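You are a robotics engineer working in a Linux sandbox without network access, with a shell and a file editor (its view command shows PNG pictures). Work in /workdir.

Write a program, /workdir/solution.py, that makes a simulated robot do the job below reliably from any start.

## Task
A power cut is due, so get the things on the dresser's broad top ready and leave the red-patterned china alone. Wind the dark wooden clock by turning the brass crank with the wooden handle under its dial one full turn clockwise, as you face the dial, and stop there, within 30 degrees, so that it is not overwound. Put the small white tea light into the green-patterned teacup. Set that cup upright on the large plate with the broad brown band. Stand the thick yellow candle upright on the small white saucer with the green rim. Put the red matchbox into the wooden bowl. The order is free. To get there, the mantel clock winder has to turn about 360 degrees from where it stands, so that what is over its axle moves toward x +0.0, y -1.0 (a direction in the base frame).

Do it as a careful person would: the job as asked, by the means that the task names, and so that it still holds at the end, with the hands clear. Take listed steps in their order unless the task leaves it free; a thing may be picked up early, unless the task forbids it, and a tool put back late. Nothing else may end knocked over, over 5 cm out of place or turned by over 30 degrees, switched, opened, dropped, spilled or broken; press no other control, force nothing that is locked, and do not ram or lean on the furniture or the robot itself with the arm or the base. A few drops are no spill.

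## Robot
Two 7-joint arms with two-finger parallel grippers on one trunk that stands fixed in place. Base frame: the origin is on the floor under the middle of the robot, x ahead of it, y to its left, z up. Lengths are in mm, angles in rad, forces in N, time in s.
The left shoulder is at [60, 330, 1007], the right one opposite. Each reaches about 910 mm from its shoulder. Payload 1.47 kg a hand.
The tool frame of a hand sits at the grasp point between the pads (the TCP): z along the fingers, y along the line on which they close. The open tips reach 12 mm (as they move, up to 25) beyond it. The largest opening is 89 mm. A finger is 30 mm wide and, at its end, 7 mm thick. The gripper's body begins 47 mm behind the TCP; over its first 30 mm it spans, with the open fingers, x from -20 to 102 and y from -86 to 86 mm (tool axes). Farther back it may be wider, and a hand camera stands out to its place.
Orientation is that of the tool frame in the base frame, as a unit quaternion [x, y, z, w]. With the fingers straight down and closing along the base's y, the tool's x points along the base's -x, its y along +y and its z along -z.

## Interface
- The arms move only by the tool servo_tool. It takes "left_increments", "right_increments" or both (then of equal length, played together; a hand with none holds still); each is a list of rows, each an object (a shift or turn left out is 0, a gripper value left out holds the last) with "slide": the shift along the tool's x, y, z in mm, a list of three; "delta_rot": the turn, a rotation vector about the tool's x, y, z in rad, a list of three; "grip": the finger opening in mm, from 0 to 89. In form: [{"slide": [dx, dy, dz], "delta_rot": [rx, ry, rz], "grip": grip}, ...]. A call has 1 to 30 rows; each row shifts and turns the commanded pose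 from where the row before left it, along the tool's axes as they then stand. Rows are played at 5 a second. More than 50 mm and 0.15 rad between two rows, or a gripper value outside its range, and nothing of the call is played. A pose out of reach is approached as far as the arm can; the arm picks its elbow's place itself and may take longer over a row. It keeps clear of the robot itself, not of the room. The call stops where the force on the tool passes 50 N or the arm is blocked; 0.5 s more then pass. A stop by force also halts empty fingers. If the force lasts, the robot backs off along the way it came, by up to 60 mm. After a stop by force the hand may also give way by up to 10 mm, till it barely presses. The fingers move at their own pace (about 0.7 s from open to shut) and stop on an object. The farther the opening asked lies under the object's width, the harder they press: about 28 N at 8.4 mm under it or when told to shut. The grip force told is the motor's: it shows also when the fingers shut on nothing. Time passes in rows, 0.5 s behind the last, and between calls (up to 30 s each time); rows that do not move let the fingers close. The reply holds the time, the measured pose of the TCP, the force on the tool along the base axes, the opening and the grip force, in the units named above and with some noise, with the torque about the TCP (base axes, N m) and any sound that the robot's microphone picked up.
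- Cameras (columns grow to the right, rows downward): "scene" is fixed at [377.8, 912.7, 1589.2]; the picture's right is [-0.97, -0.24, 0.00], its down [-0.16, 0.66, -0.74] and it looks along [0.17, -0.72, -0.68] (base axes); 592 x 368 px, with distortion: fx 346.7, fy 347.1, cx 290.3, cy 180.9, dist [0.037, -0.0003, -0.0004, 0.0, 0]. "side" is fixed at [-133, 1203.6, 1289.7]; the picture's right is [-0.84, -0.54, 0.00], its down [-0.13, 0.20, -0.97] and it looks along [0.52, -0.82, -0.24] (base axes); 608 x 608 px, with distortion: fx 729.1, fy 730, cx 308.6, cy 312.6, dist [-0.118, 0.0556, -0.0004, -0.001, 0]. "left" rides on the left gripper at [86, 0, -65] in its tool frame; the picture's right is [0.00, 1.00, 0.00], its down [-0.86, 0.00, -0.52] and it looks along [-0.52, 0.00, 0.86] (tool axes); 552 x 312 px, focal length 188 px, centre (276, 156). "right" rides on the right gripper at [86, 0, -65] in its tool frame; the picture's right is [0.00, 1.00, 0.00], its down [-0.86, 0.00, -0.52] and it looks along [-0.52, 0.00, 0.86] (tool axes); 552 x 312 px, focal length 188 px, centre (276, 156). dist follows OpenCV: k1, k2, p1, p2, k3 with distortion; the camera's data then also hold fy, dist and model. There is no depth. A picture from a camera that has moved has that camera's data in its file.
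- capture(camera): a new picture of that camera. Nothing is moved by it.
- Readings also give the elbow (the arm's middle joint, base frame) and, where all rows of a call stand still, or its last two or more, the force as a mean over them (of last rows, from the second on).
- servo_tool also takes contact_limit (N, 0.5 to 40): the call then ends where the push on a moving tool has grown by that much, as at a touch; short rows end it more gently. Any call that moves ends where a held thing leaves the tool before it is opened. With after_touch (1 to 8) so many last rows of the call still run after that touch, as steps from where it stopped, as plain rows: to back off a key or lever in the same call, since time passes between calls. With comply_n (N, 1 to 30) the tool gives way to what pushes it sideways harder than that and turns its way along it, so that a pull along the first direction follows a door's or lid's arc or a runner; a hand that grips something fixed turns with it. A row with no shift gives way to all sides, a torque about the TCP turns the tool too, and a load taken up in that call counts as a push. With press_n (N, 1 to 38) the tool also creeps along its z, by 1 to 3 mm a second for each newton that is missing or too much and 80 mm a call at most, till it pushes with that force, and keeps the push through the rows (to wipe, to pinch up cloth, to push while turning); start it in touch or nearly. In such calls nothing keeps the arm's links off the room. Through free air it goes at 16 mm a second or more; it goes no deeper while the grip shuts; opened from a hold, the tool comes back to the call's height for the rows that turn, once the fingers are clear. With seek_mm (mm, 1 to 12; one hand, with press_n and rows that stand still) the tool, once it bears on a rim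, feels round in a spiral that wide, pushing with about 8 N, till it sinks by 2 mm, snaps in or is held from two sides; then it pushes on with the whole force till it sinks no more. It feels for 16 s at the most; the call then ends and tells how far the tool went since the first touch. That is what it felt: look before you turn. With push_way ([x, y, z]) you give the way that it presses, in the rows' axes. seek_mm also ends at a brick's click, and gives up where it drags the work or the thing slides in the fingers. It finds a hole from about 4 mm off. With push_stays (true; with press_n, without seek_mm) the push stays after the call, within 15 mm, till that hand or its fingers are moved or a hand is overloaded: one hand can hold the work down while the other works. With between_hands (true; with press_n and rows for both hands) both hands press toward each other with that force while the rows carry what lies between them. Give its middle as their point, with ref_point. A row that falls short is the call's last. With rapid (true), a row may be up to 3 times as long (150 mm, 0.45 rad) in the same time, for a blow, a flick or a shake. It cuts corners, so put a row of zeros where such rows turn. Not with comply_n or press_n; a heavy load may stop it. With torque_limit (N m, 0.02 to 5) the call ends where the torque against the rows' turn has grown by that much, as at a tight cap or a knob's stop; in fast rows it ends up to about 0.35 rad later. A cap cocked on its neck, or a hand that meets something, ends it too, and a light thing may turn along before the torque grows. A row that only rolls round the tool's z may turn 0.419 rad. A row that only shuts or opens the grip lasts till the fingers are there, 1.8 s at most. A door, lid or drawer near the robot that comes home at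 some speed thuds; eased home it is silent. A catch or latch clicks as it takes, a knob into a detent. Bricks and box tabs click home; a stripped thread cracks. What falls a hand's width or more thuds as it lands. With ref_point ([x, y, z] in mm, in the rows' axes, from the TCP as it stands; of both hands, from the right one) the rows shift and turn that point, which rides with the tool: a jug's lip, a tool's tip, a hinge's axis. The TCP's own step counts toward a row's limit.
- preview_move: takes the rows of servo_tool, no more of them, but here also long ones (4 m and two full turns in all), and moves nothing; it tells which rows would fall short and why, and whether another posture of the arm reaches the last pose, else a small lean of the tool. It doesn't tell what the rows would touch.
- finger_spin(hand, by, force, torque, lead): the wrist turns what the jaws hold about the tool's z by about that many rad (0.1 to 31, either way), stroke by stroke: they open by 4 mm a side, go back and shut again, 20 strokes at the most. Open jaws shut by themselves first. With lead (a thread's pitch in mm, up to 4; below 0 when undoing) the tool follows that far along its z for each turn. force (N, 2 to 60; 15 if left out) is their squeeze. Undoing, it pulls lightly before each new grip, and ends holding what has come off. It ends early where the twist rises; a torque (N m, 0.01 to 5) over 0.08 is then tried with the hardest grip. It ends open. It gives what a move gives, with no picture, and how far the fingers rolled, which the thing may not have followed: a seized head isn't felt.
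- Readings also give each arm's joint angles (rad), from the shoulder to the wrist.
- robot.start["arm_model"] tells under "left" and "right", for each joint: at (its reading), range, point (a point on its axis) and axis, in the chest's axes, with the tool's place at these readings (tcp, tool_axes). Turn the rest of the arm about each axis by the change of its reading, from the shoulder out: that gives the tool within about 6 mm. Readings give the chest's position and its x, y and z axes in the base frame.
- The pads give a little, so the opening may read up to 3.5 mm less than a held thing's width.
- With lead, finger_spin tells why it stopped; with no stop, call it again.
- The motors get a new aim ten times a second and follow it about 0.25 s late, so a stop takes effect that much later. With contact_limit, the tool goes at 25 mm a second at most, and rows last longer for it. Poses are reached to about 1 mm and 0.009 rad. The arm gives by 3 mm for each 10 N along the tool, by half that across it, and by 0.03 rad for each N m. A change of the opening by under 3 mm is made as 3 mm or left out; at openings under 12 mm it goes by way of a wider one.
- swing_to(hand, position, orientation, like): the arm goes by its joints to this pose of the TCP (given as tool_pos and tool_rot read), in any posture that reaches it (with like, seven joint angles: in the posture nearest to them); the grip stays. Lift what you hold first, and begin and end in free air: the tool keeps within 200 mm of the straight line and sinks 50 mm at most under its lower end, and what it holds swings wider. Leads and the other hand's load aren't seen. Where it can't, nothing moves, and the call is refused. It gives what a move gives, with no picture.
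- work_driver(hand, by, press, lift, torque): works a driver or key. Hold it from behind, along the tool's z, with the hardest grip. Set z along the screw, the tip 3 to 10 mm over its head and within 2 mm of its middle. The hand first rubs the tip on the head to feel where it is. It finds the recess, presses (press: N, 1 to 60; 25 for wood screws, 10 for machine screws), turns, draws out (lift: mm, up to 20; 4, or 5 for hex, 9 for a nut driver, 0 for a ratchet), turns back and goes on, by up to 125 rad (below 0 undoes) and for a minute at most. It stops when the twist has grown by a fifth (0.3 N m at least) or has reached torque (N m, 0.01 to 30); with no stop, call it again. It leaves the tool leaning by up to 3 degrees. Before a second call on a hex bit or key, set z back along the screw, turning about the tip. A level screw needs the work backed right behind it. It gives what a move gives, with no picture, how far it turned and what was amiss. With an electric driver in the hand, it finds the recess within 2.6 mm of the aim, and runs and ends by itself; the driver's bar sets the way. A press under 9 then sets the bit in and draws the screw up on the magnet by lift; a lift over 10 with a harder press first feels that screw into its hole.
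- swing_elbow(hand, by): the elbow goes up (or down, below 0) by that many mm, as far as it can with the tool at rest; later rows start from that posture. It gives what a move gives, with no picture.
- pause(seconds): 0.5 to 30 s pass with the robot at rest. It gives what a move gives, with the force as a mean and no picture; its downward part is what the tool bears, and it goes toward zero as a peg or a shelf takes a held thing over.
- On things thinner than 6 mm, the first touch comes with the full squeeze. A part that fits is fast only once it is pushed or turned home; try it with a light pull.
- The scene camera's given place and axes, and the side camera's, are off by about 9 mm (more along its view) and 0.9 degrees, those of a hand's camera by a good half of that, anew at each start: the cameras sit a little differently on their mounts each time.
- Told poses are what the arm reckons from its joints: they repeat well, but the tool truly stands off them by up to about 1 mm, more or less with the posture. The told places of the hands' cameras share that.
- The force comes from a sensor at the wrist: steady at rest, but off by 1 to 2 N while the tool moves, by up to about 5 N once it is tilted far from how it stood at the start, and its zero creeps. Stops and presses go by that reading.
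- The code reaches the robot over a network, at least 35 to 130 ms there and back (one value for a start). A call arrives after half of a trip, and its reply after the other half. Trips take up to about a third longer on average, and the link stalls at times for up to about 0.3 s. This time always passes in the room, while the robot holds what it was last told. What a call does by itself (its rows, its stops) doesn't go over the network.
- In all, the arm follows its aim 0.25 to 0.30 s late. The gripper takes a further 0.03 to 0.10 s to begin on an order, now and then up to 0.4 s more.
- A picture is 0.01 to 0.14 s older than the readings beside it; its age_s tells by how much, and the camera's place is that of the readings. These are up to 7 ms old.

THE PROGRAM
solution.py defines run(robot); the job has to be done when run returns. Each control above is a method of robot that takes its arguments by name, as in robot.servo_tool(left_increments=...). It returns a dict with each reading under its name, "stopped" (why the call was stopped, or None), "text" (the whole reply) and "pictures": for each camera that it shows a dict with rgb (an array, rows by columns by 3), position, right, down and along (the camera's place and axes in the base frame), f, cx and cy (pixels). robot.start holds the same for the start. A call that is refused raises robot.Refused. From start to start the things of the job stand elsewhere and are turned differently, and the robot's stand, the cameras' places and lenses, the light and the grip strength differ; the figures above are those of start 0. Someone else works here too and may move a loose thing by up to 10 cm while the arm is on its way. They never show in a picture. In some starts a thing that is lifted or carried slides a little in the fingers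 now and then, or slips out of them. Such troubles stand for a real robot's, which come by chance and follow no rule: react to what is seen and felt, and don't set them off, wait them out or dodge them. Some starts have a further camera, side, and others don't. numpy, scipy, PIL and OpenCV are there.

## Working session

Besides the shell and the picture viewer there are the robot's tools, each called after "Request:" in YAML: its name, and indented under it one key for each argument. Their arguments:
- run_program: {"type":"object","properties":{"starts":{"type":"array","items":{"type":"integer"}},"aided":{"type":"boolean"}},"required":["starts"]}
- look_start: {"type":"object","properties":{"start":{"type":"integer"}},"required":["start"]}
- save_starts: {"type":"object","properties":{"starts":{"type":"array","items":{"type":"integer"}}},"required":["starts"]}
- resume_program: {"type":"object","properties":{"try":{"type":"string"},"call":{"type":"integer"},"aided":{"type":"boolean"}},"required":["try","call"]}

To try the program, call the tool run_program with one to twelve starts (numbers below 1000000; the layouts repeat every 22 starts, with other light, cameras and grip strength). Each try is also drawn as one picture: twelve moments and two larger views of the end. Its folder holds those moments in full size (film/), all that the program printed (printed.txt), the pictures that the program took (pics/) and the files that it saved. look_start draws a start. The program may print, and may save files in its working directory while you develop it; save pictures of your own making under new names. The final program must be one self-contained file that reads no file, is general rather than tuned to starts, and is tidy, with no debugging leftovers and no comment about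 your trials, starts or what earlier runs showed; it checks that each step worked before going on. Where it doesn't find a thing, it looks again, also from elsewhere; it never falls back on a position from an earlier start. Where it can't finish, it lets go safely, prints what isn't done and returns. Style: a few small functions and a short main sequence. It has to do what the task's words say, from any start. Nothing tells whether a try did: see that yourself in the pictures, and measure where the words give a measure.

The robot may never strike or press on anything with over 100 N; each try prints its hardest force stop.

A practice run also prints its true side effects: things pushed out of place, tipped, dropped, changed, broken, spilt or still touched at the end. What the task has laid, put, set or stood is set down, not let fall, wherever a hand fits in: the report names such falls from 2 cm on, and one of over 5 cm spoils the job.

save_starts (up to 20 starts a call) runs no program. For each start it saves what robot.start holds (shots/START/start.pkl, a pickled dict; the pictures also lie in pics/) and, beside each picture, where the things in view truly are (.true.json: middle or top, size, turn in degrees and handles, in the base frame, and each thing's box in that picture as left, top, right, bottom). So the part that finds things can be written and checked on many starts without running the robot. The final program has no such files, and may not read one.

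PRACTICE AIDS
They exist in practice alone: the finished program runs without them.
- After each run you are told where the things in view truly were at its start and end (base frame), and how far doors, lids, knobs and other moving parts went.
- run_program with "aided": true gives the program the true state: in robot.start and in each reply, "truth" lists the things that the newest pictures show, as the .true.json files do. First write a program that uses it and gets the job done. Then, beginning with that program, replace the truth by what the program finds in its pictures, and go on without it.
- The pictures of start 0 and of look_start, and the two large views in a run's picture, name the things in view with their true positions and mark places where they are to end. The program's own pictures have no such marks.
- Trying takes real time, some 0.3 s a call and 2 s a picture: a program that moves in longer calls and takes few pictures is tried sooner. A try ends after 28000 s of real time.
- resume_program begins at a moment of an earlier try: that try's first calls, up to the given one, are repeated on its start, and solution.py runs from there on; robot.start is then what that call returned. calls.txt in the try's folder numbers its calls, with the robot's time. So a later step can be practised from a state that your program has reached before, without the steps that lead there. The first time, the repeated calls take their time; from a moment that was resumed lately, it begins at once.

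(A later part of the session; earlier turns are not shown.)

Request:
run_program:
  starts: [39,41,42,43,45,46,66,47]
  aided: true

```text
start 39: the program ran to its end; ended at 288 s after 155 calls; force stops 0; side effects: none; picture: runs/014_start39/film.png
truly, at the start (base frame, mm): mantel clock winder middle [643.0, -106.0, 951.0], turned to 0.0 degrees (shut 0.0, open 360.0); tea light middle [575.0, -312.0, 907.0], turned -109.0 degrees; teacup middle [438.0, -456.0, 932.0], turned -35.0 degrees; brown-rimmed plate middle [365.0, -619.0, 908.0], turned -45.0 degrees; candle middle [192.0, -537.0, 945.0], turned -43.0 degrees; saucer middle [429.0, -450.0, 905.0], turned -37.0 degrees; matchbox middle [448.0, -757.0, 908.0], turned 154.0 degrees; wooden dish middle [713.0, -471.0, 923.0], turned -47.0 degrees; teacup middle [656.0, -630.0, 1202.0], turned -165.0 degrees; saucer middle [667.0, -627.0, 1176.0], turned -73.0 degrees; teacup middle [553.0, -733.0, 1202.0], turned -162.0 degrees; saucer middle [564.0, -730.0, 1176.0], turned -125.0 degrees; teacup middle [759.0, -528.0, 1202.0], turned -161.0 degrees; saucer middle [769.0, -525.0, 1176.0], turned -72.0 degrees; drinking glass middle [524.0, -672.0, 1520.0], turned -121.0 degrees; pencil middle [741.0, -335.0, 993.0], turned -135.0 degrees
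truly, at the end (base frame, mm): mantel clock winder middle [642.0, -107.0, 951.0], turned to 356.0 degrees (shut 0.0, open 360.0); tea light middle [364.0, -621.0, 918.0], turned -76.0 degrees; teacup middle [362.0, -632.0, 932.0], turned -101.0 degrees; brown-rimmed plate middle [365.0, -619.0, 908.0], turned -45.0 degrees; candle middle [427.0, -449.0, 949.0], turned 117.0 degrees; saucer middle [429.0, -450.0, 905.0], turned -37.0 degrees; matchbox middle [713.0, -472.0, 916.0], turned 150.0 degrees; wooden dish middle [713.0, -471.0, 923.0], turned -47.0 degrees; teacup middle [451.0, -835.0, 1202.0], turned -165.0 degrees; saucer middle [462.0, -832.0, 1176.0], turned -116.0 degrees; teacup middle [553.0, -733.0, 1202.0], turned -162.0 degrees; saucer middle [564.0, -730.0, 1176.0], turned -125.0 degrees; drinking glass middle [463.0, -732.0, 1520.0], turned -108.0 degrees
truly, parts that move: mantel clock winder turns from 0 (shut) to 360 (open) degrees: 0 at the start, 0 to 356 on the way, 356 at the end; dresser right drawer slides from 0 (shut) to 336 (open) mm: 0 at the start, 0 to 0 on the way, 0 at the end; dresser left drawer slides from 0 (shut) to 336 (open) mm: 0 at the start, 0 to 0 on the way, 0 at the end
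   find 11 matchbox 4 25 False err [0.0, -2.0, 0.0] score 0.59
   find 11 matchbox 4 None False err [-0.0, -1.0, 0.0] score 0.59
   find 76 plate 1 120 True err [-1.0, -1.0, 0.0] score 0.84
All done.
calls 155 real 367 cpu 64

start 41: the program ran to its end; ended at 340 s after 195 calls; force stops 0; side effects: none; picture: runs/014_start41/film.png
truly, at the start (base frame, mm): mantel clock winder middle [606.0, -484.0, 951.0], turned to 0.0 degrees (shut 0.0, open 360.0); tea light middle [380.0, -618.0, 907.0], turned 59.0 degrees; teacup middle [213.0, -586.0, 932.0], turned -80.0 degrees; brown-rimmed plate middle [56.0, -809.0, 908.0], turned -85.0 degrees; candle middle [-226.0, -692.0, 945.0], turned 171.0 degrees; saucer middle [211.0, -575.0, 905.0], turned -82.0 degrees; matchbox middle [-9.0, -624.0, 908.0], turned 117.0 degrees; wooden dish middle [433.0, -900.0, 923.0], turned 151.0 degrees; mantel clock middle [606.0, -580.0, 1022.0], turned 180.0 degrees; pencil middle [526.0, -702.0, 993.0], turned 90.0 degrees; pencil middle [513.0, -715.0, 993.0], turned 180.0 degrees; pencil middle [539.0, -715.0, 993.0], turned 0.0 degrees; pencil middle [526.0, -728.0, 993.0], turned -90.0 degrees; pencil vase middle [526.0, -715.0, 963.0], turned -90.0 degrees
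truly, at the end (base frame, mm): mantel clock winder middle [603.0, -484.0, 952.0], turned to 353.4 degrees (shut 0.0, open 360.0); tea light middle [57.0, -811.0, 918.0], turned 33.0 degrees; teacup middle [54.0, -822.0, 932.0], turned -102.0 degrees; brown-rimmed plate middle [56.0, -809.0, 908.0], turned -85.0 degrees; candle middle [213.0, -573.0, 949.0], turned -79.0 degrees; saucer middle [211.0, -575.0, 905.0], turned -82.0 degrees; matchbox middle [434.0, -899.0, 916.0], turned 110.0 degrees; wooden dish middle [433.0, -900.0, 923.0], turned 151.0 degrees; teacup middle [168.0, -909.0, 1202.0], turned 150.0 degrees; saucer middle [177.0, -915.0, 1176.0], turned -118.0 degrees; teacup middle [22.0, -910.0, 1202.0], turned 153.0 degrees; teacup middle [312.0, -910.0, 1202.0], turned 154.0 degrees; saucer middle [32.0, -915.0, 1176.0], turned -170.0 degrees; saucer middle [322.0, -915.0, 1176.0], turned -117.0 degrees; egg cup middle [299.0, -850.0, 1495.0], turned 180.0 degrees
truly, parts that move: mantel clock winder turns from 0 (shut) to 360 (open) degrees: 0 at the start, 0 to 353.4 on the way, 353.4 at the end; dresser right glass door turns from 0 (shut) to 100 (open) degrees: 0 at the start, 0 to 0 on the way, 0 at the end; dresser left glass door turns from 0 (shut) to 100 (open) degrees: 0 at the start, 0 to 0 on the way, 0 at the end; dresser left drawer slides from 0 (shut) to 336 (open) mm: 0 at the start, 0 to 0 on the way, 0 at the end; dresser right drawer slides from 0 (shut) to 336 (open) mm: 0 at the start, 0 to 0 on the way, 0 at the end
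   plan 46 matchbox right 15 60 1.1 relay
   plan 87 cup right 0 75.0 0.4 relay
   handle off 191 -69
All done.
calls 194 real 395 cpu 57

start 42: the program ran to its end; ended at 309 s after 187 calls; force stops 0; side effects: none; picture: runs/014_start42/film.png
truly, at the start (base frame, mm): mantel clock winder middle [621.0, -63.0, 951.0], turned to 0.0 degrees (shut 0.0, open 360.0); tea light middle [515.0, -233.0, 907.0], turned 11.0 degrees; teacup middle [415.0, -414.0, 932.0], turned -35.0 degrees; brown-rimmed plate middle [342.0, -577.0, 908.0], turned -45.0 degrees; candle middle [170.0, -648.0, 945.0], turned -135.0 degrees; saucer middle [406.0, -407.0, 905.0], turned -37.0 degrees; matchbox middle [425.0, -737.0, 908.0], turned 102.0 degrees; wooden dish middle [708.0, -498.0, 923.0], turned 95.0 degrees; teacup middle [589.0, -698.0, 1202.0], turned -162.0 degrees; saucer middle [600.0, -694.0, 1176.0], turned -125.0 degrees; teacup middle [691.0, -595.0, 1202.0], turned -165.0 degrees; saucer middle [702.0, -592.0, 1176.0], turned -73.0 degrees; pencil middle [718.0, -293.0, 993.0], turned -135.0 degrees; pencil middle [718.0, -274.0, 993.0], turned 135.0 degrees; pencil middle [737.0, -293.0, 993.0], turned -45.0 degrees; pencil middle [737.0, -274.0, 993.0], turned 45.0 degrees
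truly, at the end (base frame, mm): mantel clock winder middle [619.0, -65.0, 952.0], turned to 353.1 degrees (shut 0.0, open 360.0); tea light middle [343.0, -577.0, 918.0], turned 73.0 degrees; teacup middle [349.0, -588.0, 932.0], turned -60.0 degrees; brown-rimmed plate middle [342.0, -577.0, 908.0], turned -45.0 degrees; candle middle [406.0, -407.0, 949.0], turned -127.0 degrees; saucer middle [406.0, -407.0, 905.0], turned -37.0 degrees; matchbox middle [709.0, -495.0, 916.0], turned 149.0 degrees; wooden dish middle [708.0, -498.0, 923.0], turned 95.0 degrees; saucer middle [497.0, -797.0, 1176.0], turned -116.0 degrees
truly, parts that move: mantel clock winder turns from 0 (shut) to 360 (open) degrees: 0 at the start, 0 to 353.1 on the way, 353.1 at the end; dresser right drawer slides from 0 (shut) to 336 (open) mm: 0 at the start, 0 to 0 on the way, 0 at the end; dresser left drawer slides from 0 (shut) to 336 (open) mm: 0 at the start, 0 to 0 on the way, 0 at the end; dresser right glass door turns from 0 (shut) to 100 (open) degrees: 0 at the start, 0 to 0 on the way, 0 at the end
candle: the candle slid in the fingers
   stop 97 swing_to None stopped (right hand): the held thing left the tool; the commanded pose is now the measured one
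candle: the right arm was stopped: stopped (right hand): the held thing left the tool; the commanded pose is now the measured one
candle: slipped out of the fingers
All done.
calls 187 real 348 cpu 44

start 43: the program ran to its end; ended at 328 s after 181 calls; force stops 0; side effects: none; picture: runs/014_start43/film.png
truly, at the start (base frame, mm): mantel clock winder middle [646.0, -109.0, 951.0], turned to 0.0 degrees (shut 0.0, open 360.0); tea light middle [520.0, -271.0, 907.0], turned -58.0 degrees; teacup middle [441.0, -459.0, 932.0], turned -35.0 degrees; brown-rimmed plate middle [368.0, -622.0, 908.0], turned -45.0 degrees; candle middle [117.0, -625.0, 945.0], turned 100.0 degrees; saucer middle [431.0, -453.0, 905.0], turned -37.0 degrees; matchbox middle [429.0, -837.0, 908.0], turned 88.0 degrees; wooden dish middle [629.0, -550.0, 923.0], turned 31.0 degrees
truly, at the end (base frame, mm): mantel clock winder middle [644.0, -111.0, 952.0], turned to 353.8 degrees (shut 0.0, open 360.0); tea light middle [367.0, -627.0, 918.0], turned -169.0 degrees; teacup middle [365.0, -638.0, 932.0], turned -99.0 degrees; brown-rimmed plate middle [368.0, -622.0, 908.0], turned -45.0 degrees; candle middle [429.0, -455.0, 949.0], turned 160.0 degrees; saucer middle [431.0, -453.0, 905.0], turned -37.0 degrees; matchbox middle [630.0, -554.0, 916.0], turned 160.0 degrees; wooden dish middle [629.0, -550.0, 923.0], turned 31.0 degrees; teacup middle [451.0, -835.0, 1202.0], turned -165.0 degrees; saucer middle [461.0, -833.0, 1176.0], turned -116.0 degrees; teacup middle [553.0, -733.0, 1202.0], turned -162.0 degrees; saucer middle [564.0, -730.0, 1176.0], turned -125.0 degrees; drinking glass middle [403.0, -792.0, 1520.0], turned -112.0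 degrees; drinking glass middle [463.0, -732.0, 1520.0], turned -108.0 degrees
truly, parts that move: mantel clock winder turns from 0 (shut) to 360 (open) degrees: 0 at the start, 0 to 353.8 on the way, 353.8 at the end; dresser right drawer slides from 0 (shut) to 336 (open) mm: 0 at the start, 0 to 0 on the way, 0 at the end; dresser left drawer slides from 0 (shut) to 336 (open) mm: 0 at the start, 0 to 0 on the way, 0 at the end; dresser right glass door turns from 0 (shut) to 100 (open) degrees: 0 at the start, 0 to 0 on the way, 0 at the end
   find 14 matchbox 4 25 False err [507.0, 581.0, 0.0] score 0.06
   find 14 matchbox 4 None False err [-1.0, -2.0, 0.0] score 0.94
   find 22 matchbox 3 None False err [-1.0, 0.0, 0.0] score 1.06
tea light: the tea light is not where it was
matchbox: the right arm refused a move: it found no way there; nothing moved
   swing off [ 0.13 -0.01 -0.07  0.04  0.3  -0.   -0.27]
   swing off [ 0.05 -0.01 -0.01  0.03  0.22 -0.   -0.2 ]
candle: the saucer is not where it was
All done.
calls 180 real 386 cpu 67

start 45: the program ran to its end; ended at 305 s after 207 calls; force stops 0; side effects: none; picture: runs/014_start45/film.png
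truly, at the start (base frame, mm): mantel clock winder middle [826.0, 72.0, 951.0], turned to 0.0 degrees (shut 0.0, open 360.0); tea light middle [793.0, -178.0, 907.0], turned 71.0 degrees; teacup middle [621.0, -278.0, 932.0], turned -35.0 degrees; brown-rimmed plate middle [689.0, -476.0, 908.0], turned 43.0 degrees; candle middle [393.0, -527.0, 945.0], turned 156.0 degrees; saucer middle [612.0, -272.0, 905.0], turned -37.0 degrees; matchbox middle [534.0, -580.0, 908.0], turned 91.0 degrees; wooden dish middle [899.0, -320.0, 923.0], turned -128.0 degrees
truly, at the end (base frame, mm): mantel clock winder middle [828.0, 73.0, 951.0], turned to 365.2 degrees (shut 0.0, open 360.0); tea light middle [689.0, -472.0, 918.0], turned 150.0 degrees; teacup middle [696.0, -481.0, 932.0], turned -50.0 degrees; brown-rimmed plate middle [689.0, -476.0, 908.0], turned 43.0 degrees; candle middle [610.0, -273.0, 949.0], turned -162.0 degrees; saucer middle [612.0, -272.0, 905.0], turned -37.0 degrees; matchbox middle [904.0, -318.0, 916.0], turned 180.0 degrees; wooden dish middle [899.0, -320.0, 923.0], turned -128.0 degrees
truly, parts that move: mantel clock winder turns from 0 (shut) to 360 (open) degrees: 0 at the start, 0 to 365.2 on the way, 365.2 at the end; dresser left drawer slides from 0 (shut) to 336 (open) mm: 0 at the start, 0 to 0 on the way, 0 at the end; dresser right drawer slides from 0 (shut) to 336 (open) mm: 0 at the start, 0 to 0 on the way, 0 at the end
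   find 30 cup 1 120 False err [-2.0, -2.0, 0.0] score 1.3
tea light: the cup is not in sight
   find 38 cup 1 120 True err [17.0, -9.0, 0.0] score 1.48
tea light: the cup is not where it was
   find 40 cup 1 120 True err [20.0, -9.0, 0.0] score 1.49
tea light: the tea light did not come down as planned
   find 61 cup 1 120 True err [16.0, -16.0, 0.0] score 1.41
tea light: the cup is not where it was
   find 63 cup 1 120 True err [16.0, -18.0, 0.0] score 1.48
tea light: the tea light did not come down as planned
   find 68 cup 1 120 True err [23.0, -5.0, 0.0] score 1.46
tea light: the cup is not where it was
   find 87 cup 1 120 True err [24.0, 0.0, 0.0] score 1.44
tea light: the tea light did not come down as planned
tea light: the cup is not where it was
All done.
calls 207 real 371 cpu 40

start 46: the program ran to its end; ended at 236 s after 134 calls; force stops 0; side effects: none; picture: runs/014_start46/film.png
truly, at the start (base frame, mm): mantel clock winder middle [789.0, 106.0, 951.0], turned to 0.0 degrees (shut 0.0, open 360.0); tea light middle [694.0, -95.0, 907.0], turned 33.0 degrees; teacup middle [584.0, -245.0, 932.0], turned -35.0 degrees; brown-rimmed plate middle [455.0, -406.0, 908.0], turned -46.0 degrees; candle middle [405.0, -596.0, 945.0], turned 20.0 degrees; saucer middle [575.0, -238.0, 905.0], turned -37.0 degrees; matchbox middle [275.0, -525.0, 908.0], turned -150.0 degrees; wooden dish middle [748.0, -321.0, 923.0], turned 119.0 degrees; teacup middle [557.0, -729.0, 1202.0], turned -165.0 degrees; teacup middle [660.0, -627.0, 1202.0], turned -162.0 degrees; saucer middle [568.0, -726.0, 1176.0], turned -116.0 degrees; saucer middle [670.0, -624.0, 1176.0], turned -125.0 degrees; teacup middle [762.0, -524.0, 1202.0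], turned -165.0 degrees; saucer middle [773.0, -521.0, 1176.0], turned -73.0 degrees; drinking glass middle [509.0, -686.0, 1520.0], turned -111.0 degrees; drinking glass middle [630.0, -565.0, 1520.0], turned -121.0 degrees
truly, at the end (base frame, mm): mantel clock winder middle [791.0, 107.0, 951.0], turned to 364.5 degrees (shut 0.0, open 360.0); tea light middle [457.0, -411.0, 918.0], turned 2.0 degrees; teacup middle [467.0, -415.0, 932.0], turned -28.0 degrees; brown-rimmed plate middle [455.0, -406.0, 908.0], turned -46.0 degrees; candle middle [575.0, -240.0, 949.0], turned 25.0 degrees; saucer middle [575.0, -238.0, 905.0], turned -37.0 degrees; matchbox middle [747.0, -324.0, 916.0], turned -10.0 degrees; wooden dish middle [748.0, -321.0, 923.0], turned 119.0 degrees; teacup middle [557.0, -729.0, 1202.0], turned -165.0 degrees; saucer middle [568.0, -726.0, 1176.0], turned -116.0 degrees
truly, parts that move: mantel clock winder turns from 0 (shut) to 360 (open) degrees: 0 at the start, 0 to 364.5 on the way, 364.5 at the end; dresser left drawer slides from 0 (shut) to 336 (open) mm: 0 at the start, 0 to 0 on the way, 0 at the end; dresser right drawer slides from 0 (shut) to 336 (open) mm: 0 at the start, 0 to 0 on the way, 0 at the end
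All done.
calls 134 real 279 cpu 37

start 66: the program ran to its end; ended at 344 s after 187 calls; force stops 0; side effects: none; picture: runs/014_start66/film.png
truly, at the start (base frame, mm): mantel clock winder middle [484.0, 580.0, 951.0], turned to 0.0 degrees (shut 0.0, open 360.0); tea light middle [517.0, 312.0, 907.0], turned 176.0 degrees; teacup middle [586.0, 187.0, 932.0], turned 10.0 degrees; brown-rimmed plate middle [589.0, -7.0, 908.0], turned 177.0 degrees; candle middle [614.0, -219.0, 945.0], turned 108.0 degrees; saucer middle [575.0, 185.0, 905.0], turned 8.0 degrees; matchbox middle [855.0, -141.0, 908.0], turned 25.0 degrees; wooden dish middle [876.0, 141.0, 923.0], turned 169.0 degrees; mantel clock middle [580.0, 580.0, 1022.0], turned -90.0 degrees
truly, at the end (base frame, mm): mantel clock winder middle [484.0, 577.0, 952.0], turned to 351.7 degrees (shut 0.0, open 360.0); tea light middle [591.0, -10.0, 918.0], turned -153.0 degrees; teacup middle [601.0, -13.0, 932.0], turned -19.0 degrees; brown-rimmed plate middle [589.0, -7.0, 908.0], turned 177.0 degrees; candle middle [574.0, 185.0, 949.0], turned 138.0 degrees; saucer middle [575.0, 185.0, 905.0], turned 8.0 degrees; matchbox middle [877.0, 138.0, 916.0], turned -10.0 degrees; wooden dish middle [876.0, 141.0, 923.0], turned 169.0 degrees
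truly, parts that move: mantel clock winder turns from 0 (shut) to 360 (open) degrees: 0 at the start, 0 to 351.7 on the way, 351.7 at the end; dresser left glass door turns from 0 (shut) to 100 (open) degrees: 0 at the start, 0 to 0 on the way, 0 at the end; dresser right glass door turns from 0 (shut) to 100 (open) degrees: 0 at the start, 0 to 0 on the way, 0 at the end; dresser left drawer slides from 0 (shut) to 336 (open) mm: 0 at the start, 0 to 0 on the way, 0 at the end; dresser right drawer slides from 0 (shut) to 336 (open) mm: 0 at the start, 0 to 0 on the way, 0 at the end
tea light: the tea light is not where it was
   plan 43 matchbox right 45 37 7.3 relay
   crank 94 78
All done.
calls 187 real 398 cpu 49

start 47: the program ran to its end; ended at 320 s after 188 calls; force stops 0; side effects: none; picture: runs/014_start47/film.png
truly, at the start (base frame, mm): mantel clock winder middle [452.0, 230.0, 951.0], turned to 0.0 degrees (shut 0.0, open 360.0); tea light middle [584.0, -36.0, 907.0], turned -6.0 degrees; teacup middle [554.0, -163.0, 932.0], turned 10.0 degrees; brown-rimmed plate middle [618.0, -330.0, 908.0], turned 0.0 degrees; candle middle [650.0, -520.0, 945.0], turned -54.0 degrees; saucer middle [543.0, -165.0, 905.0], turned 8.0 degrees; matchbox middle [779.0, -478.0, 908.0], turned 150.0 degrees; wooden dish middle [856.0, -13.0, 923.0], turned 99.0 degrees; mantel clock middle [548.0, 230.0, 1022.0], turned -90.0 degrees; pencil middle [670.0, 150.0, 993.0], turned 180.0 degrees; pencil middle [683.0, 137.0, 993.0], turned -90.0 degrees; pencil middle [683.0, 163.0, 993.0], turned 90.0 degrees; pencil middle [696.0, 150.0, 993.0], turned 0.0 degrees; pencil vase middle [683.0, 150.0, 963.0], turned 0.0 degrees
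truly, at the end (base frame, mm): mantel clock winder middle [452.0, 226.0, 952.0], turned to 351.1 degrees (shut 0.0, open 360.0); tea light middle [620.0, -330.0, 918.0], turned -80.0 degrees; teacup middle [630.0, -334.0, 932.0], turned -20.0 degrees; brown-rimmed plate middle [618.0, -330.0, 908.0], turned 0.0 degrees; candle middle [541.0, -165.0, 949.0], turned -74.0 degrees; saucer middle [543.0, -165.0, 905.0], turned 8.0 degrees; matchbox middle [872.0, -5.0, 916.0], turned -156.0 degrees; wooden dish middle [856.0, -13.0, 923.0], turned 99.0 degrees
truly, parts that move: mantel clock winder turns from 0 (shut) to 360 (open) degrees: 0 at the start, 0 to 351.1 on the way, 351.1 at the end; dresser left drawer slides from 0 (shut) to 336 (open) mm: 0 at the start, 0 to 0 on the way, 0 at the end; dresser right drawer slides from 0 (shut) to 336 (open) mm: 0 at the start, 0 to 0 on the way, 0 at the end
   plan 45 matchbox right 45 37 5.3 
candle: the saucer is not where it was
All done.
calls 188 real 344 cpu 39
```

```bash
cd /workdir && wc -l src/*.py && cat src/a_geom.py
```

```text
  242 src/a_geom.py
  235 src/b_see.py
  328 src/c_plan.py
  304 src/d_task.py
 1109 total
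"""Gets the things on the dresser ready for a power cut.

The program knows the shapes of the things but not where they stand. It finds them in its pictures, plans each
move clear of the furniture and the china, and checks each step by sight or touch. Lengths are in mm, angles in
rad. A pose is (x, y, z, yaw) in the base frame; u, v and z are a thing's own forward, left and up.
"""
from collections import namedtuple
from contextlib import contextmanager, suppress
from itertools import islice

import cv2
import numpy as np
from scipy.optimize import least_squares
from scipy.spatial.transform import Rotation

TOP = 900.0
UP = np.array([0.0, 0.0, 1.0])
OPEN = 89.0
CRANK, HANDLE, AXLE = 30, 12.5, 74
RANDOM = np.random.default_rng(0)


class Setback(Exception):
    """A step did not go as planned."""


@contextmanager
def reported(subject):
    """Prints a setback and carries on."""
    try:
        yield
    except Setback as setback:
        print(f'{subject}: {setback}')


# ---------------------------------------------------------------- shapes

def block(u0, u1, v0, v1, z0, z1):
    return [(u0 + u1) / 2, (v0 + v1) / 2, (z0 + z1) / 2, 0, (u1 - u0) / 2, (v1 - v0) / 2, (z1 - z0) / 2, 0, -1e4]


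def drum(radius, z0, z1, hole=-1e4):
    return [0, 0, (z0 + z1) / 2, 0, 0, 0, (z1 - z0) / 2, radius, hole]


DRESSER = [block(6, 540, -500, 500, -25, 0), block(26, 535, -480, 480, -TOP, -25), block(260, 535, -485, 485, 0, 1000)]
STAND = [block(-150, 150, -460, 460, 0, 740), block(-150, -90, -30, 30, 0, 1500), block(-200, -40, -100, 100, 1430, 1700)]
SHAPES = {
    'dresser': [block(0, 540, -500, 500, -60, 0), block(-25, 540, -500, 500, -TOP, -60),
                block(250, 540, 459, 495, 0, 600), block(250, 540, -495, -459, 0, 600), block(520, 600, -500, 500, 0, 600),
                block(309, 540, -500, 500, 247, 280), block(350, 540, -500, 500, 280, 345), block(215, 540, -500, 500, 535, 1200),
                block(-200, 600, 680, 1500, -TOP, 1200), block(240, 600, -1500, -560, -TOP, 1200)],
    'clock': [block(-17, 113, -153, 153, 0, 22), block(-2, 102, -92, 92, 0, 246)],
    'crank': [block(-100, 0, -44, 44, 30, 118)],
    'vase': [drum(40, 0, 182)],
    'plate': [drum(105, 0, 17)],
    'saucer': [drum(56, 0, 11)],
    'bowl': [drum(78, 25, 48, 68), drum(74, 0, 25, 55)],
    'cup': [drum(38, 0, 57, 35), block(30, 64, -7, 7, 12, 56)],
    'candle': [drum(30, 0, 98)],
    'matchbox': [block(-30, 30, -19, 19, 0, 16)],
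    'tea light': [drum(19, 0, 22)],
    'clutter': [block(-90, 540, -500, 500, 0, 246)],
}


def unit(vectors):
    return np.asarray(vectors, float) / np.linalg.norm(vectors, axis=-1, keepdims=True)


def wrap(angle):
    return (angle + np.pi) % (2 * np.pi) - np.pi


def grid(*ranges):
    """Every combination of the values, one to a row."""
    return np.stack(np.meshgrid(*ranges, indexing='ij'), -1).reshape(-1, len(ranges)).astype(float)


def turned(points, yaw):
    u, v, z = np.moveaxis(np.asarray(points, float), -1, 0)
    return np.stack(np.broadcast_arrays(u * np.cos(yaw) - v * np.sin(yaw), u * np.sin(yaw) + v * np.cos(yaw), z), -1)


def to_base(pose, points):
    return pose[..., :3] + turned(points, pose[..., 3])


def to_own(pose, points):
    return turned(points - pose[..., :3], -pose[..., 3])


def placed(shape, pose):
    """The solids of a shape that stands at a pose."""
    solids = np.array(shape, float)
    solids[:, :3], solids[:, 3] = to_base(pose, solids[:, :3]), pose[3]
    return solids


def outline(name):
    """Points round the top and the bottom of each solid of a shape."""
    angle, level = grid(np.arange(0.1, 6.3, 0.52), (-1, 1)).T
    corners = np.sign(np.c_[np.cos(angle), np.sin(angle), level])
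    return np.vstack([solid[:3] + turned([solid[7], 0, 0], angle) + solid[4:7] * corners for solid in np.array(SHAPES[name])])


def distances(points, solids):
    """The signed distance of each point from each solid."""
    def beyond(a, b):
        return np.sqrt(np.maximum(a, 0) ** 2 + np.maximum(b, 0) ** 2) + np.minimum(np.maximum(a, b), 0)
    x, y, z, yaw, half_u, half_v, half_z, radius, hole = solids.T.astype(np.float32)
    px, py, pz = np.moveaxis(points.astype(np.float32), -1, 0)[..., None]
    dx, dy = px - x, py - y
    flat = beyond(abs(dx * np.cos(yaw) + dy * np.sin(yaw)) - half_u, abs(dy * np.cos(yaw) - dx * np.sin(yaw)) - half_v)
    return beyond(np.maximum(flat - radius, hole - flat), abs(pz - z) - half_z)


# ---------------------------------------------------------------- arms

def facing(heading, tilt):
    """Tool axes with the fingers tilted from straight down toward a heading and the camera on top."""
    return Rotation.from_euler('ZYZ', np.c_[heading, np.pi - tilt, np.full(np.shape(tilt), np.pi)]).as_matrix()


def fingertip(opening):
    """How far the fingertips reach beyond the TCP."""
    return np.sqrt(55 ** 2 - (opening / 2 - 9) ** 2) - 30


# Balls that fill the hand: x, y, z and radius in the tool frame, and how y and z follow the opening and the tips.
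FINGER = [(10.5, 3.5, -4, 5), (10.5, 4, -15, 5.5), (9.5, 5.5, -27, 7), (7, 10, -43, 10.5), (6, 24, -60, 12)]
HAND_SIDE = [(sign * x, y, z, r, 0.5, 1) for x, y, z, r in FINGER for sign in (-1, 1)] + [
    (0, 42, -66, 21, 0.25, 0), (0, 28, -70, 26, 0, 0), (0, 20, -110, 35, 0, 0)]
HAND = np.vstack([HAND_SIDE, np.multiply(HAND_SIDE, [1, -1, 1, 1, -1, 1]), [
    (0, 0, -68, 23, 0, 0), (0, 0, -150, 45, 0, 0), (0, 0, -200, 47, 0, 0), (0, 0, -250, 52, 0, 0),
    (-48, 0, -105, 30, 0, 0), (92, 0, -77, 24, 0, 0), (58, 0, -104, 15, 0, 0)]])


def hand_balls(pos, rot, opening):
    """The centres of the hand's balls for each row of tool poses."""
    opening = np.reshape(opening, (-1, 1, 1))
    centres = HAND[:, :3] + opening * HAND[:, 4:5] * [0, 1, 0] + fingertip(opening) * HAND[:, 5:] * UP
    return pos[:, None] + centres @ rot.transpose(0, 2, 1)


class Arm:
    """One arm: its kinematics, its latest readings and its plain moves."""
    LOW = np.array([-2.9, -0.82, -2.0, 0.75, -2.7, -1.3, -2.8])
    HIGH = np.array([2.9, 1.75, 2.0, 2.7, 2.7, 2.5, 2.8])

    def __init__(self, robot, side):
        self.robot, self.side, self.cargo = robot, side, None
        model, chest = robot.start['arm_model'][side], np.array(robot.start['chest position'])
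        self.zero, self.points, self.axes = np.array(model['at']), model['point'] + chest, unit(model['axis'])
        self.tcp, self.tool = model['tcp'] + chest, Rotation.from_matrix(np.transpose(model['tool_axes'])).as_matrix()
        self.shoulder, self.sense = self.points[0], np.sign(self.axes[0, 2])
        self.read(robot.start)

    def read(self, reply):
        self.q = np.array(reply[self.side + '_joint angles'])
        self.pos = np.array(reply[self.side + '_tool_pos'])
        self.rot = Rotation.from_quat(reply[self.side + '_tool_rot']).as_matrix()
        self.opening = min(reply[self.side + '_grip_width'], OPEN)
        return reply.get('stopped')

    def chain(self, q):
        """Joint points, joint axes, TCP and tool axes for each row of joint angles."""
        rot, shift, points, axes = np.tile(np.eye(3), (len(q), 1, 1)), 0, [], []
        for point, axis, angle in zip(self.points, self.axes, (q - self.zero).T):
            points.append(rot @ point + shift)
            axes.append(rot @ axis)
            rot = rot @ Rotation.from_rotvec(np.outer(angle, axis)).as_matrix()
            shift = points[-1] - rot @ point
        return np.stack(points, 1), np.stack(axes, 1), rot @ self.tcp + shift, rot @ self.tool

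    def solve(self, pos, rot, q=None):
        """Joint angles for each tool pose, by least change from q or an elbow-up posture, and which of them reach."""
        if q is None:
            wrist = pos - 247 * rot[:, :, 2] - self.shoulder
            q = np.tile([0, 0.3, 0, 1.4, 0, 0.9, 0], (len(pos), 1))
            q[:, 0] = self.sense * np.arctan2(wrist[:, 1], wrist[:, 0])
        for _ in range(24):
            points, axes, now, now_rot = self.chain(q)
            error = np.c_[(pos - now) / 300, Rotation.from_matrix(rot @ now_rot.transpose(0, 2, 1)).as_rotvec()]
            motion = np.concatenate([np.cross(axes, now[:, None] - points) / 300, axes], 2)
            step = (motion @ np.linalg.solve(motion.transpose(0, 2, 1) @ motion + 1e-3 * np.eye(6), error[..., None]))[..., 0]
            q = np.clip(q + step / np.maximum(1, abs(step).max(1, keepdims=True) / 0.35), self.LOW, self.HIGH)
        return q, abs(error).max(1) < 0.002

    def balls(self, q, opening):
        """Centres and radii of balls that fill the arm from above the shoulder to the fingertips."""
        points, axes, pos, rot = self.chain(q)
        upper, elbow, wrist = points[:, 2], points[:, 3], points[:, 4]
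        forearm = axes[:, 4] * np.sum((elbow - wrist) * axes[:, 4], 1, keepdims=True)
        links = [(0.3 * self.shoulder + 0.7 * upper, 75), (elbow, 90), (wrist + 0.8 * forearm, 75), (wrist + 0.55 * forearm, 62)]
        links += [(wrist + back * forearm + out * axes[:, 5], 54) for back in (0, 0.27) for out in (-42, 42)]
        centres = np.concatenate([np.stack([centre for centre, _ in links], 1), hand_balls(pos, rot, opening)], 1)
        return centres, np.r_[[r for _, r in links], HAND[:, 3]]

    def gaps(self, q, opening, solids):
        """For each row of joint angles, the arm's gap to each solid."""
        centres, radii = self.balls(q, opening)
        return (distances(centres, solids) - radii[:, None].astype(np.float32)).min(1)

    def solids(self, q):
        """The arm as an obstacle to the other one."""
        centres, radii = self.balls(q[None], OPEN)
        return np.vstack([placed([drum(r, -r, r)], np.r_[c, 0]) for c, r in zip(centres[0], radii) if r > 17])

    def swing(self, q):
        _, _, pos, rot = self.chain(q[None])
        try:
            reply = self.robot.swing_to(hand=self.side, position=pos[0].tolist(), like=q.tolist(),
                                        orientation=Rotation.from_matrix(rot[0]).as_quat().tolist())
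        except self.robot.Refused as refusal:
            raise Setback(f'the {self.side} arm refused a move: {refusal}')
        if self.read(reply):
            raise Setback(f'the {self.side} arm was stopped: {reply["stopped"]}')

    def slide(self, *positions, step=20, **options):
        """Moves the TCP in straight lines through the positions; returns why it was stopped, if it was."""
        rows = []
        for start, end in zip((self.pos,) + positions, positions):
            count = int(np.linalg.norm(end - start) // step) + 1
            rows += [{'slide': ((end - start) @ self.rot / count).tolist()}] * count
        for first in range(0, len(rows), 30):
            stopped = self.read(self.robot.servo_tool(**{self.side + '_increments': rows[first:first + 30]}, **options))
            if stopped:
                return stopped
        if np.linalg.norm(self.pos - positions[-1]) > 6:
            raise Setback(f'the {self.side} hand fell short')

    def grip(self, opening):
        if abs(opening - self.opening) > 1:
            self.read(self.robot.servo_tool(**{self.side + '_increments': [{'grip': float(np.clip(opening, 0, OPEN))}]}))

    def holds(self):
        return self.opening > self.cargo.hold[1] - 8

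    def cargo_pose(self):
        ahead = self.rot @ self.cargo.ahead
        return np.r_[self.pos + self.rot @ self.cargo.foot, np.arctan2(ahead[1], ahead[0])]
```

```bash
cd /workdir && cat src/b_see.py
```

```text
# ---------------------------------------------------------------- seeing

def sample(image, pixels):
    """The image's values at a table of pixels; zero outside it."""
    parts = np.array_split(np.ascontiguousarray(pixels.clip(-9, 9999), np.float32), len(pixels) // 30000 + 1)
    return np.concatenate([cv2.remap(image, part, None, cv2.INTER_LINEAR) for part in parts])


def lines(corners, count):
    """Short segments along a chain of corners, so many to each side."""
    points = np.linspace(np.array(corners)[:-1], np.array(corners)[1:], count + 1, axis=1)
    return np.stack([points[:, :-1], points[:, 1:]], 2).reshape(-1, 2, 3)


class Camera:
    """A hand camera. It learns how far it sits off its told place from where it sees the dark fingers."""
    FINGER = [(15, 7.6, -12), (15, 7.6, -1.2), (15, 0.8, -1.2), (-15, 0.8, -1.2), (-15, 0.6, -28)]
    OFFSETS = grid(np.arange(-15, 16), np.arange(-15, 16), np.arange(-22, 23))
    PIVOT = np.array([0, 35, 92])

    def __init__(self, arm, picture):
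        self.arm, self.woods, self.votes, self.offset, self.tilt = arm, [], 0, np.zeros(3), np.eye(3)
        self.mount = (picture['position'] - arm.pos) @ arm.rot
        self.axes = np.array([picture[name] for name in ('right', 'down', 'along')]) @ arm.rot

    def learn(self, lens, brightness):
        outline = lines(self.FINGER, 4) + [0, self.arm.opening / 2, fingertip(self.arm.opening)]
        segments = np.vstack([outline, outline[:, ::-1] * [1, -1, 1]])
        seen = ((segments - self.mount) @ self.axes.T - self.OFFSETS[:, None, None]) @ lens.T
        start, end = np.moveaxis(seen[..., :2] / seen[..., 2:], 2, 0)
        middle, across = (start + end) / 2, 1.2 * unit(end - start)[..., ::-1] * [-1, 1]
        self.votes = self.votes + np.tanh(sample(brightness, middle + across) - sample(brightness, middle - across)).mean(1)
        self.offset = self.OFFSETS[self.votes.argmax()]


class View:
    """An undistorted picture with its camera's pose, as maps of tints and of edge directions."""

    def __init__(self, picture, arms, camera=None):
        self.camera, self.told = camera, np.array(picture['position'])
        self.told_axes = np.array([picture[name] for name in ('right', 'down', 'along')])
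        self.lens = np.array([[picture['f'], 0, picture['cx']], [0, picture.get('fy', picture['f']), picture['cy']], [0, 0, 1]])
        self.rgb = rgb = cv2.undistort(picture['rgb'], self.lens, np.array(picture.get('dist', [0.0] * 5))).astype(np.float32)
        light = np.log(cv2.GaussianBlur(rgb, (0, 0), 0.9) + 6)
        if camera and not camera.arm.cargo:
            camera.learn(self.lens, light.mean(2))
        self.free = self.unhidden(arms, rgb.sum(2) > 0)
        self.loads = [arm.pos + arm.cargo.outline @ arm.rot.T for arm in arms if arm.cargo]
        colour = light @ np.array([[-1, 2, -1], [-1, 0, 1], [1 / 3, 1 / 3, 1 / 3]], np.float32).T
        redness = cv2.GaussianBlur(colour[..., :2] @ np.float32([-0.75, -0.25]), (0, 0), 0.8)
        usual = np.median(np.r_[redness[redness > 0.22], 0.4])
        self.wood = np.clip((redness - usual + 0.13) / 0.05, -1, 1)
        woods = camera.woods if camera else []
        wood = colour[(abs(redness - usual) < 0.05) & (self.free > 0)]
        woods.append(np.median(wood if len(wood) else colour.reshape(-1, 3), 0))
        self.colour = colour - np.median(woods[:7], 0)
        slope = cv2.Sobel(light, -1, 1, 0) + 1j * cv2.Sobel(light, -1, 0, 1)
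        turn = ((2 * slope - slope.mean(2, keepdims=True)) ** 2).mean(2) / 64
        turn /= np.sqrt(abs(turn) + 1e-9) * (np.sqrt(abs(turn)) + 0.04)
        self.edges = np.dstack([turn.real, turn.imag]).astype(np.float32)

    def unhidden(self, arms, free):
        """Clears from a mask what the arms hide."""
        free = free.astype(np.float32)
        for arm in arms:
            centres, radii = arm.balls(arm.q[None], arm.opening)
            for pixel, depth, radius in zip(*self.project(centres[0]), radii + 4):
                if depth > radius + 20:
                    cv2.circle(free, pixel.round().astype(int), int(radius * self.lens[0, 0] / depth), 0, -1)
        return free

    def cover(self, mask, points):
        pixels, depth = self.project(points)
        if depth.min() > 15:
            hull = cv2.convexHull(pixels.round().astype(np.int32))
            cv2.polylines(cv2.fillConvexPoly(mask, hull, 0), [hull], True, 0, 5)

    @property
    def centre(self):
        if not self.camera:
            return self.told
        return self.told + Camera.PIVOT @ self.told_axes + (self.camera.offset - Camera.PIVOT) @ self.axes

    @property
    def axes(self):
        return self.camera.tilt @ self.told_axes if self.camera else self.told_axes

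    def project(self, points):
        seen = (points - self.centre) @ (self.lens @ self.axes).T
        return seen[..., :2] / np.maximum(seen[..., 2:], 1e-3), seen[..., 2]

    def rays(self, pixels):
        return np.c_[pixels, np.ones(len(pixels))] @ np.linalg.inv(self.lens @ self.axes).T

    def match(self, segments, spots, bounds, free):
        """Scores rows of segments and spots, up to 1 each for lying along edges and for their colours, and the share in sight."""
        start, end = np.moveaxis(self.project(segments)[0], 2, 0)
        (x, y), middle, pixels = np.moveaxis(unit(end - start + 1e-6), -1, 0), (start + end) / 2, self.project(spots)[0]
        edges, colour = sample(self.edges, middle), sample(self.colour, pixels)
        along = edges[..., 0] * (y * y - x * x) - 2 * edges[..., 1] * x * y
        alike = (np.minimum(colour - bounds[:, 0], bounds[:, 1] - colour).min(2) / 0.05).clip(-1, 1)
        seen, shown = sample(free, middle), sample(free, pixels)
        return (along * seen).mean(1) / (seen.mean(1) + 0.15) + (alike * shown).mean(1) / (shown.mean(1) + 0.02), seen.mean(1)


def climb(score, start, steps, rounds):
    """The best values near start and their score, by a grid search that narrows."""
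    steps = np.array(steps, float)
    pattern = grid(*[(0, -1, 1, -2, 2) if step else (0,) for step in steps])
    for _ in range(rounds):
        tries = start + pattern * steps
        scores = score(tries)
        start, steps = tries[scores.argmax()], steps / 2
    return start, scores.max()


def ring(radius, z, count=24, arc=np.pi):
    """Points round an upright axis, within an arc either way from the side that faces the camera."""
    return turned([-radius, 0, z], np.linspace(-arc, arc, count + 1))


def oblong(half_u, half_v, z, u=0):
    return lines([(u + a * half_u, b * half_v, z) for a, b in ((1, 1), (1, -1), (-1, -1), (-1, 1), (1, 1))], 5)


def arch(radius, u, count=16, arc=np.pi):
    """Points round the axis of the clock's dial, within an arc either way from the top."""
    return ring(radius, 0, count, arc)[:, ::-1] * [1, 1, -1] + [u, 0, 159.5]


def look(least, edges, **spots):
    """How a thing looks: segments along its edges, points with the bounds of their colours, and the score that finds it."""
    segments = np.vstack([lines(edge, 1) if np.ndim(edge) == 2 else edge for edge in edges])
    bounds = np.repeat([COLOURS[colour] for colour in spots], [len(np.vstack(points)) for points in spots.values()], 0)
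    return Look(segments, np.vstack(sum(spots.values(), [])), bounds.astype(np.float32), least)


# Bounds of yellowness, paleness and brightness, each as a log ratio to that of the dresser's wood.
COLOURS = {
    'white': [(-0.05, 0.38, -0.8), (0.29, 9, 9)], 'not_green': [(-9, -9, -9), (0.29, 9, 9)], 'dull': [(-9, -9, -9), (9, 9, 0.5)],
    'tan': [(0.07, -0.25, -0.6), (0.38, 0.55, 9)], 'yellow': [(0.36, -9, -1.2), (9, 0.42, 9)], 'red': [(-9, -9, -0.9), (-0.16, 0.55, 9)],
    'shiny': [(-0.1, 0.3, 0), (0.27, 9, 9)], 'not_white': [(-9, -9, -9), (9, 0.48, 9)], 'dark': [(-0.5, 0.05, -9), (0.08, 9, 0.1)],
}
Look = namedtuple('Look', 'segments spots bounds least')
LOOKS = {
    'clock': look(0.5, [oblong(57, 152, 22, 50), lines([(-7, -152, 0), (-7, 152, 0)], 8), arch(69, -1, 24)] +
                  [arch(88, u, 12, 1.5) - 3.5 * UP for u in (0, 100)],
                  dark=[grid(range(5, 100, 15), (-135, -115, 115, 135), [22])] + [arch(80, u, 10, 1.5) for u in range(10, 100, 20)]),
    'plate': look(1.0, [ring(105.8, 13.4), ring(99, 12), ring(66.5, 6.7)], white=[ring(25, 7, 5), ring(55, 7, 8)], tan=[ring(80, 10, 12)]),
    'bowl': look(1.3, [ring(75, 47.5, 40), ring(69.5, 12)], dull=[ring(64, 30, 16)]),
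    'candle': look(1.0, [ring(28.9, 89)] + [lines([(-4, v, 5), (-4, v, 85)], 6) for v in (-30, 30)], yellow=[ring(22, z, 6) for z in (5, 45, 85)]),
    'cup': look(1.3, [ring(38.6, 56.5, 32)], white=[ring(35.5, 55, 16), ring(18, 15, 6)], not_green=[ring(41.5, 56, 16)]),
    'saucer': look(1.2, [ring(56.3, 7, 32), ring(50, 7, 16)], white=[ring(42, 6, 12)]),
    'matchbox': look(1.15, [oblong(30, 18.5, 16), oblong(24, 11, 16)], red=[oblong(27, 15, 16)[:, 0]], white=[grid((-16, 0, 16), (-7, 7), [16])]),
    'tea light': look(1.38, [ring(18.6, 14.5, 20)], white=[ring(12, 14, 8)], not_white=[ring(32, 8, 8)]),
    'vase': look(1.1, [ring(26, 0, 6, 1.3), ring(26.5, 126, 14)] + [lines([(0, 28 * v, 8), (0, 32 * v, 35), (0, 29 * v, 62)], 2) for v in (-1, 1)],
                 white=[ring(18, z, 4) for z in (15, 45, 75)], not_white=[grid([0], (-48, 48), (10, 30, 50))]),
}
GLARE = {'tea light': 0.3, 'plate': 0.3, 'matchbox': 0.25}
CUP_HANDLE = look(0.9, [lines([(41, v, 50), (52, v, 52), (60, v, 46)], 3) for v in (-3, 3)],
                  shiny=[[(44, 0, 50), (48, 0, 51), (52, 0, 50), (56, 0, 48), (59, 0, 44)]])
CLOCK_FACE = look(1.2, [arch(69, -1, 32), lines([(60, -152, 22), (-7, -152, 22), (-7, 152, 22), (60, 152, 22)], 5),
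                        lines([(-7, -152, 0), (-7, 152, 0)], 8)], white=[arch(30, 0, 8), arch(55, 0, 12)], dull=[arch(79, 0, 12)])
IN_CUP = look(1.45, [ring(18.6, 19.5, 20)], white=[ring(12, 19, 8)])
YAWS = {'clock': np.arange(-0.5, 0.51, 0.1), 'matchbox': np.arange(0, np.pi, 0.26)}


def fit(look, poses, views, masks, round_thing=False):
    """How well a thing at each pose explains the views, the near ones most. A round one is turned to face each camera."""
    total, weights = 0, 1e-6
    for view, free in zip(views, masks):
        away = poses[:, :3] - view.centre
        faced = np.c_[poses[:, :3], np.arctan2(away[:, 1], away[:, 0])] if round_thing else poses
        score, seen = view.match(to_base(faced[:, None, None], look.segments), to_base(faced[:, None], look.spots), look.bounds, free)
        weight = seen * (400 / np.linalg.norm(away, axis=1)) ** 3
        total, weights = total + weight * score, weights + weight
    return total / weights


def handle_at(angle, u):
    """A point on the crank handle's axis, in the clock's frame; the angle runs clockwise from the bottom."""
    return np.stack(np.broadcast_arrays(u, CRANK * np.sin(angle), AXLE - CRANK * np.cos(angle)), -1)


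def crank_fit(view, clock, angles):
    """How well the crank's wooden handle at each angle, its sides and its round end, explains a view."""
    axis = to_base(clock, handle_at(angles[:, None], np.linspace(-24, -83, 8)))
    across, end = unit(np.cross(turned([1, 0, 0], clock[3]), axis - view.centre)), axis[:, -1:]
    arc, side = np.linspace(0, np.pi, 15)[:, None], across * np.linspace(6, HANDLE, 8)[:, None]
    cap = HANDLE * (np.cos(arc) * across[:, -1:] + np.sin(arc) * unit(np.cross(across[:, -1:], end - view.centre)))
    edge = np.concatenate([axis + side, end + cap[:, 1:-1], (axis - side)[:, ::-1]], 1)
    spots = np.concatenate([axis + 0.6 * side, axis, axis - 0.6 * side, end + 0.7 * cap], 1)
    return view.match(np.stack([edge[:, :-1], edge[:, 1:]], 2), spots, np.array([COLOURS['tan']]), view.free)[0]


def search(score, poses, steps):
    """The best pose: the best few of many rough poses, well apart, are each refined."""
    scores = np.concatenate([score(part) for part in np.array_split(poses, len(poses) // 2000 + 1)])
    found = []
    for _ in range(4):
        start = poses[scores.argmax()]
        found.append(climb(score, start, np.divide(steps, 2), 4))
        scores[(abs(poses - start) <= 2.5 * np.array(steps) + [0, 0, 99, 0]).all(1)] = -np.inf
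    return max(found, key=lambda each: each[1])[0]


def dresser_score(views, count, band):
    """Scores dresser poses by how well their outline matches the wood in the views, within a band round its edge."""
    origins, rays, wood = [], [], []
    for view in views:
        rows, columns = np.nonzero((abs(cv2.blur(np.sign(view.wood), (band, band))) < 0.99) & (view.free > 0))
        chosen = RANDOM.integers(len(rows), size=count // len(views))
        rays.append(view.rays(np.c_[columns, rows][chosen]))
        origins.append(np.tile(view.centre, (len(chosen), 1)))
        wood.append(view.wood[rows, columns][chosen])
    origins, rays, wood = np.vstack(origins), np.vstack(rays), np.concatenate(wood)

    def hits(poses):
        start, way = to_own(poses[:, None], origins), turned(rays, -poses[:, 3:]) + 1e-9
        middle = [(np.array(box[:3]) - start) / way for box in DRESSER]
        half = [np.array(box[4:7]) / abs(way) for box in DRESSER]
        return np.any([np.maximum((m - h).max(2), 0) < (m + h).min(2) for m, h in zip(middle, half)], 0)
    return lambda poses: np.concatenate([hits(part) @ wood for part in np.array_split(poses, len(poses) // 300 + 1)])


def find_dresser(views, pose=None):
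    if pose is None:
        places = grid(np.arange(350, 800, 75), np.arange(-750, 751, 75), [TOP], np.radians(np.arange(-120, 121, 12)))
        poses = np.c_[turned(places[:, :3], places[:, 3]), places[:, 3]]
        score = dresser_score(views, 900, 301)
        best = poses[np.argsort(-score(poses))[:5]]
        pose, _ = max((climb(score, start, (40, 40, 0, 0.1), 3) for start in best), key=lambda found: found[1])
    return climb(dresser_score(views, 9000, 25), pose, (16, 16, 0, 0.02), 5)[0]
```

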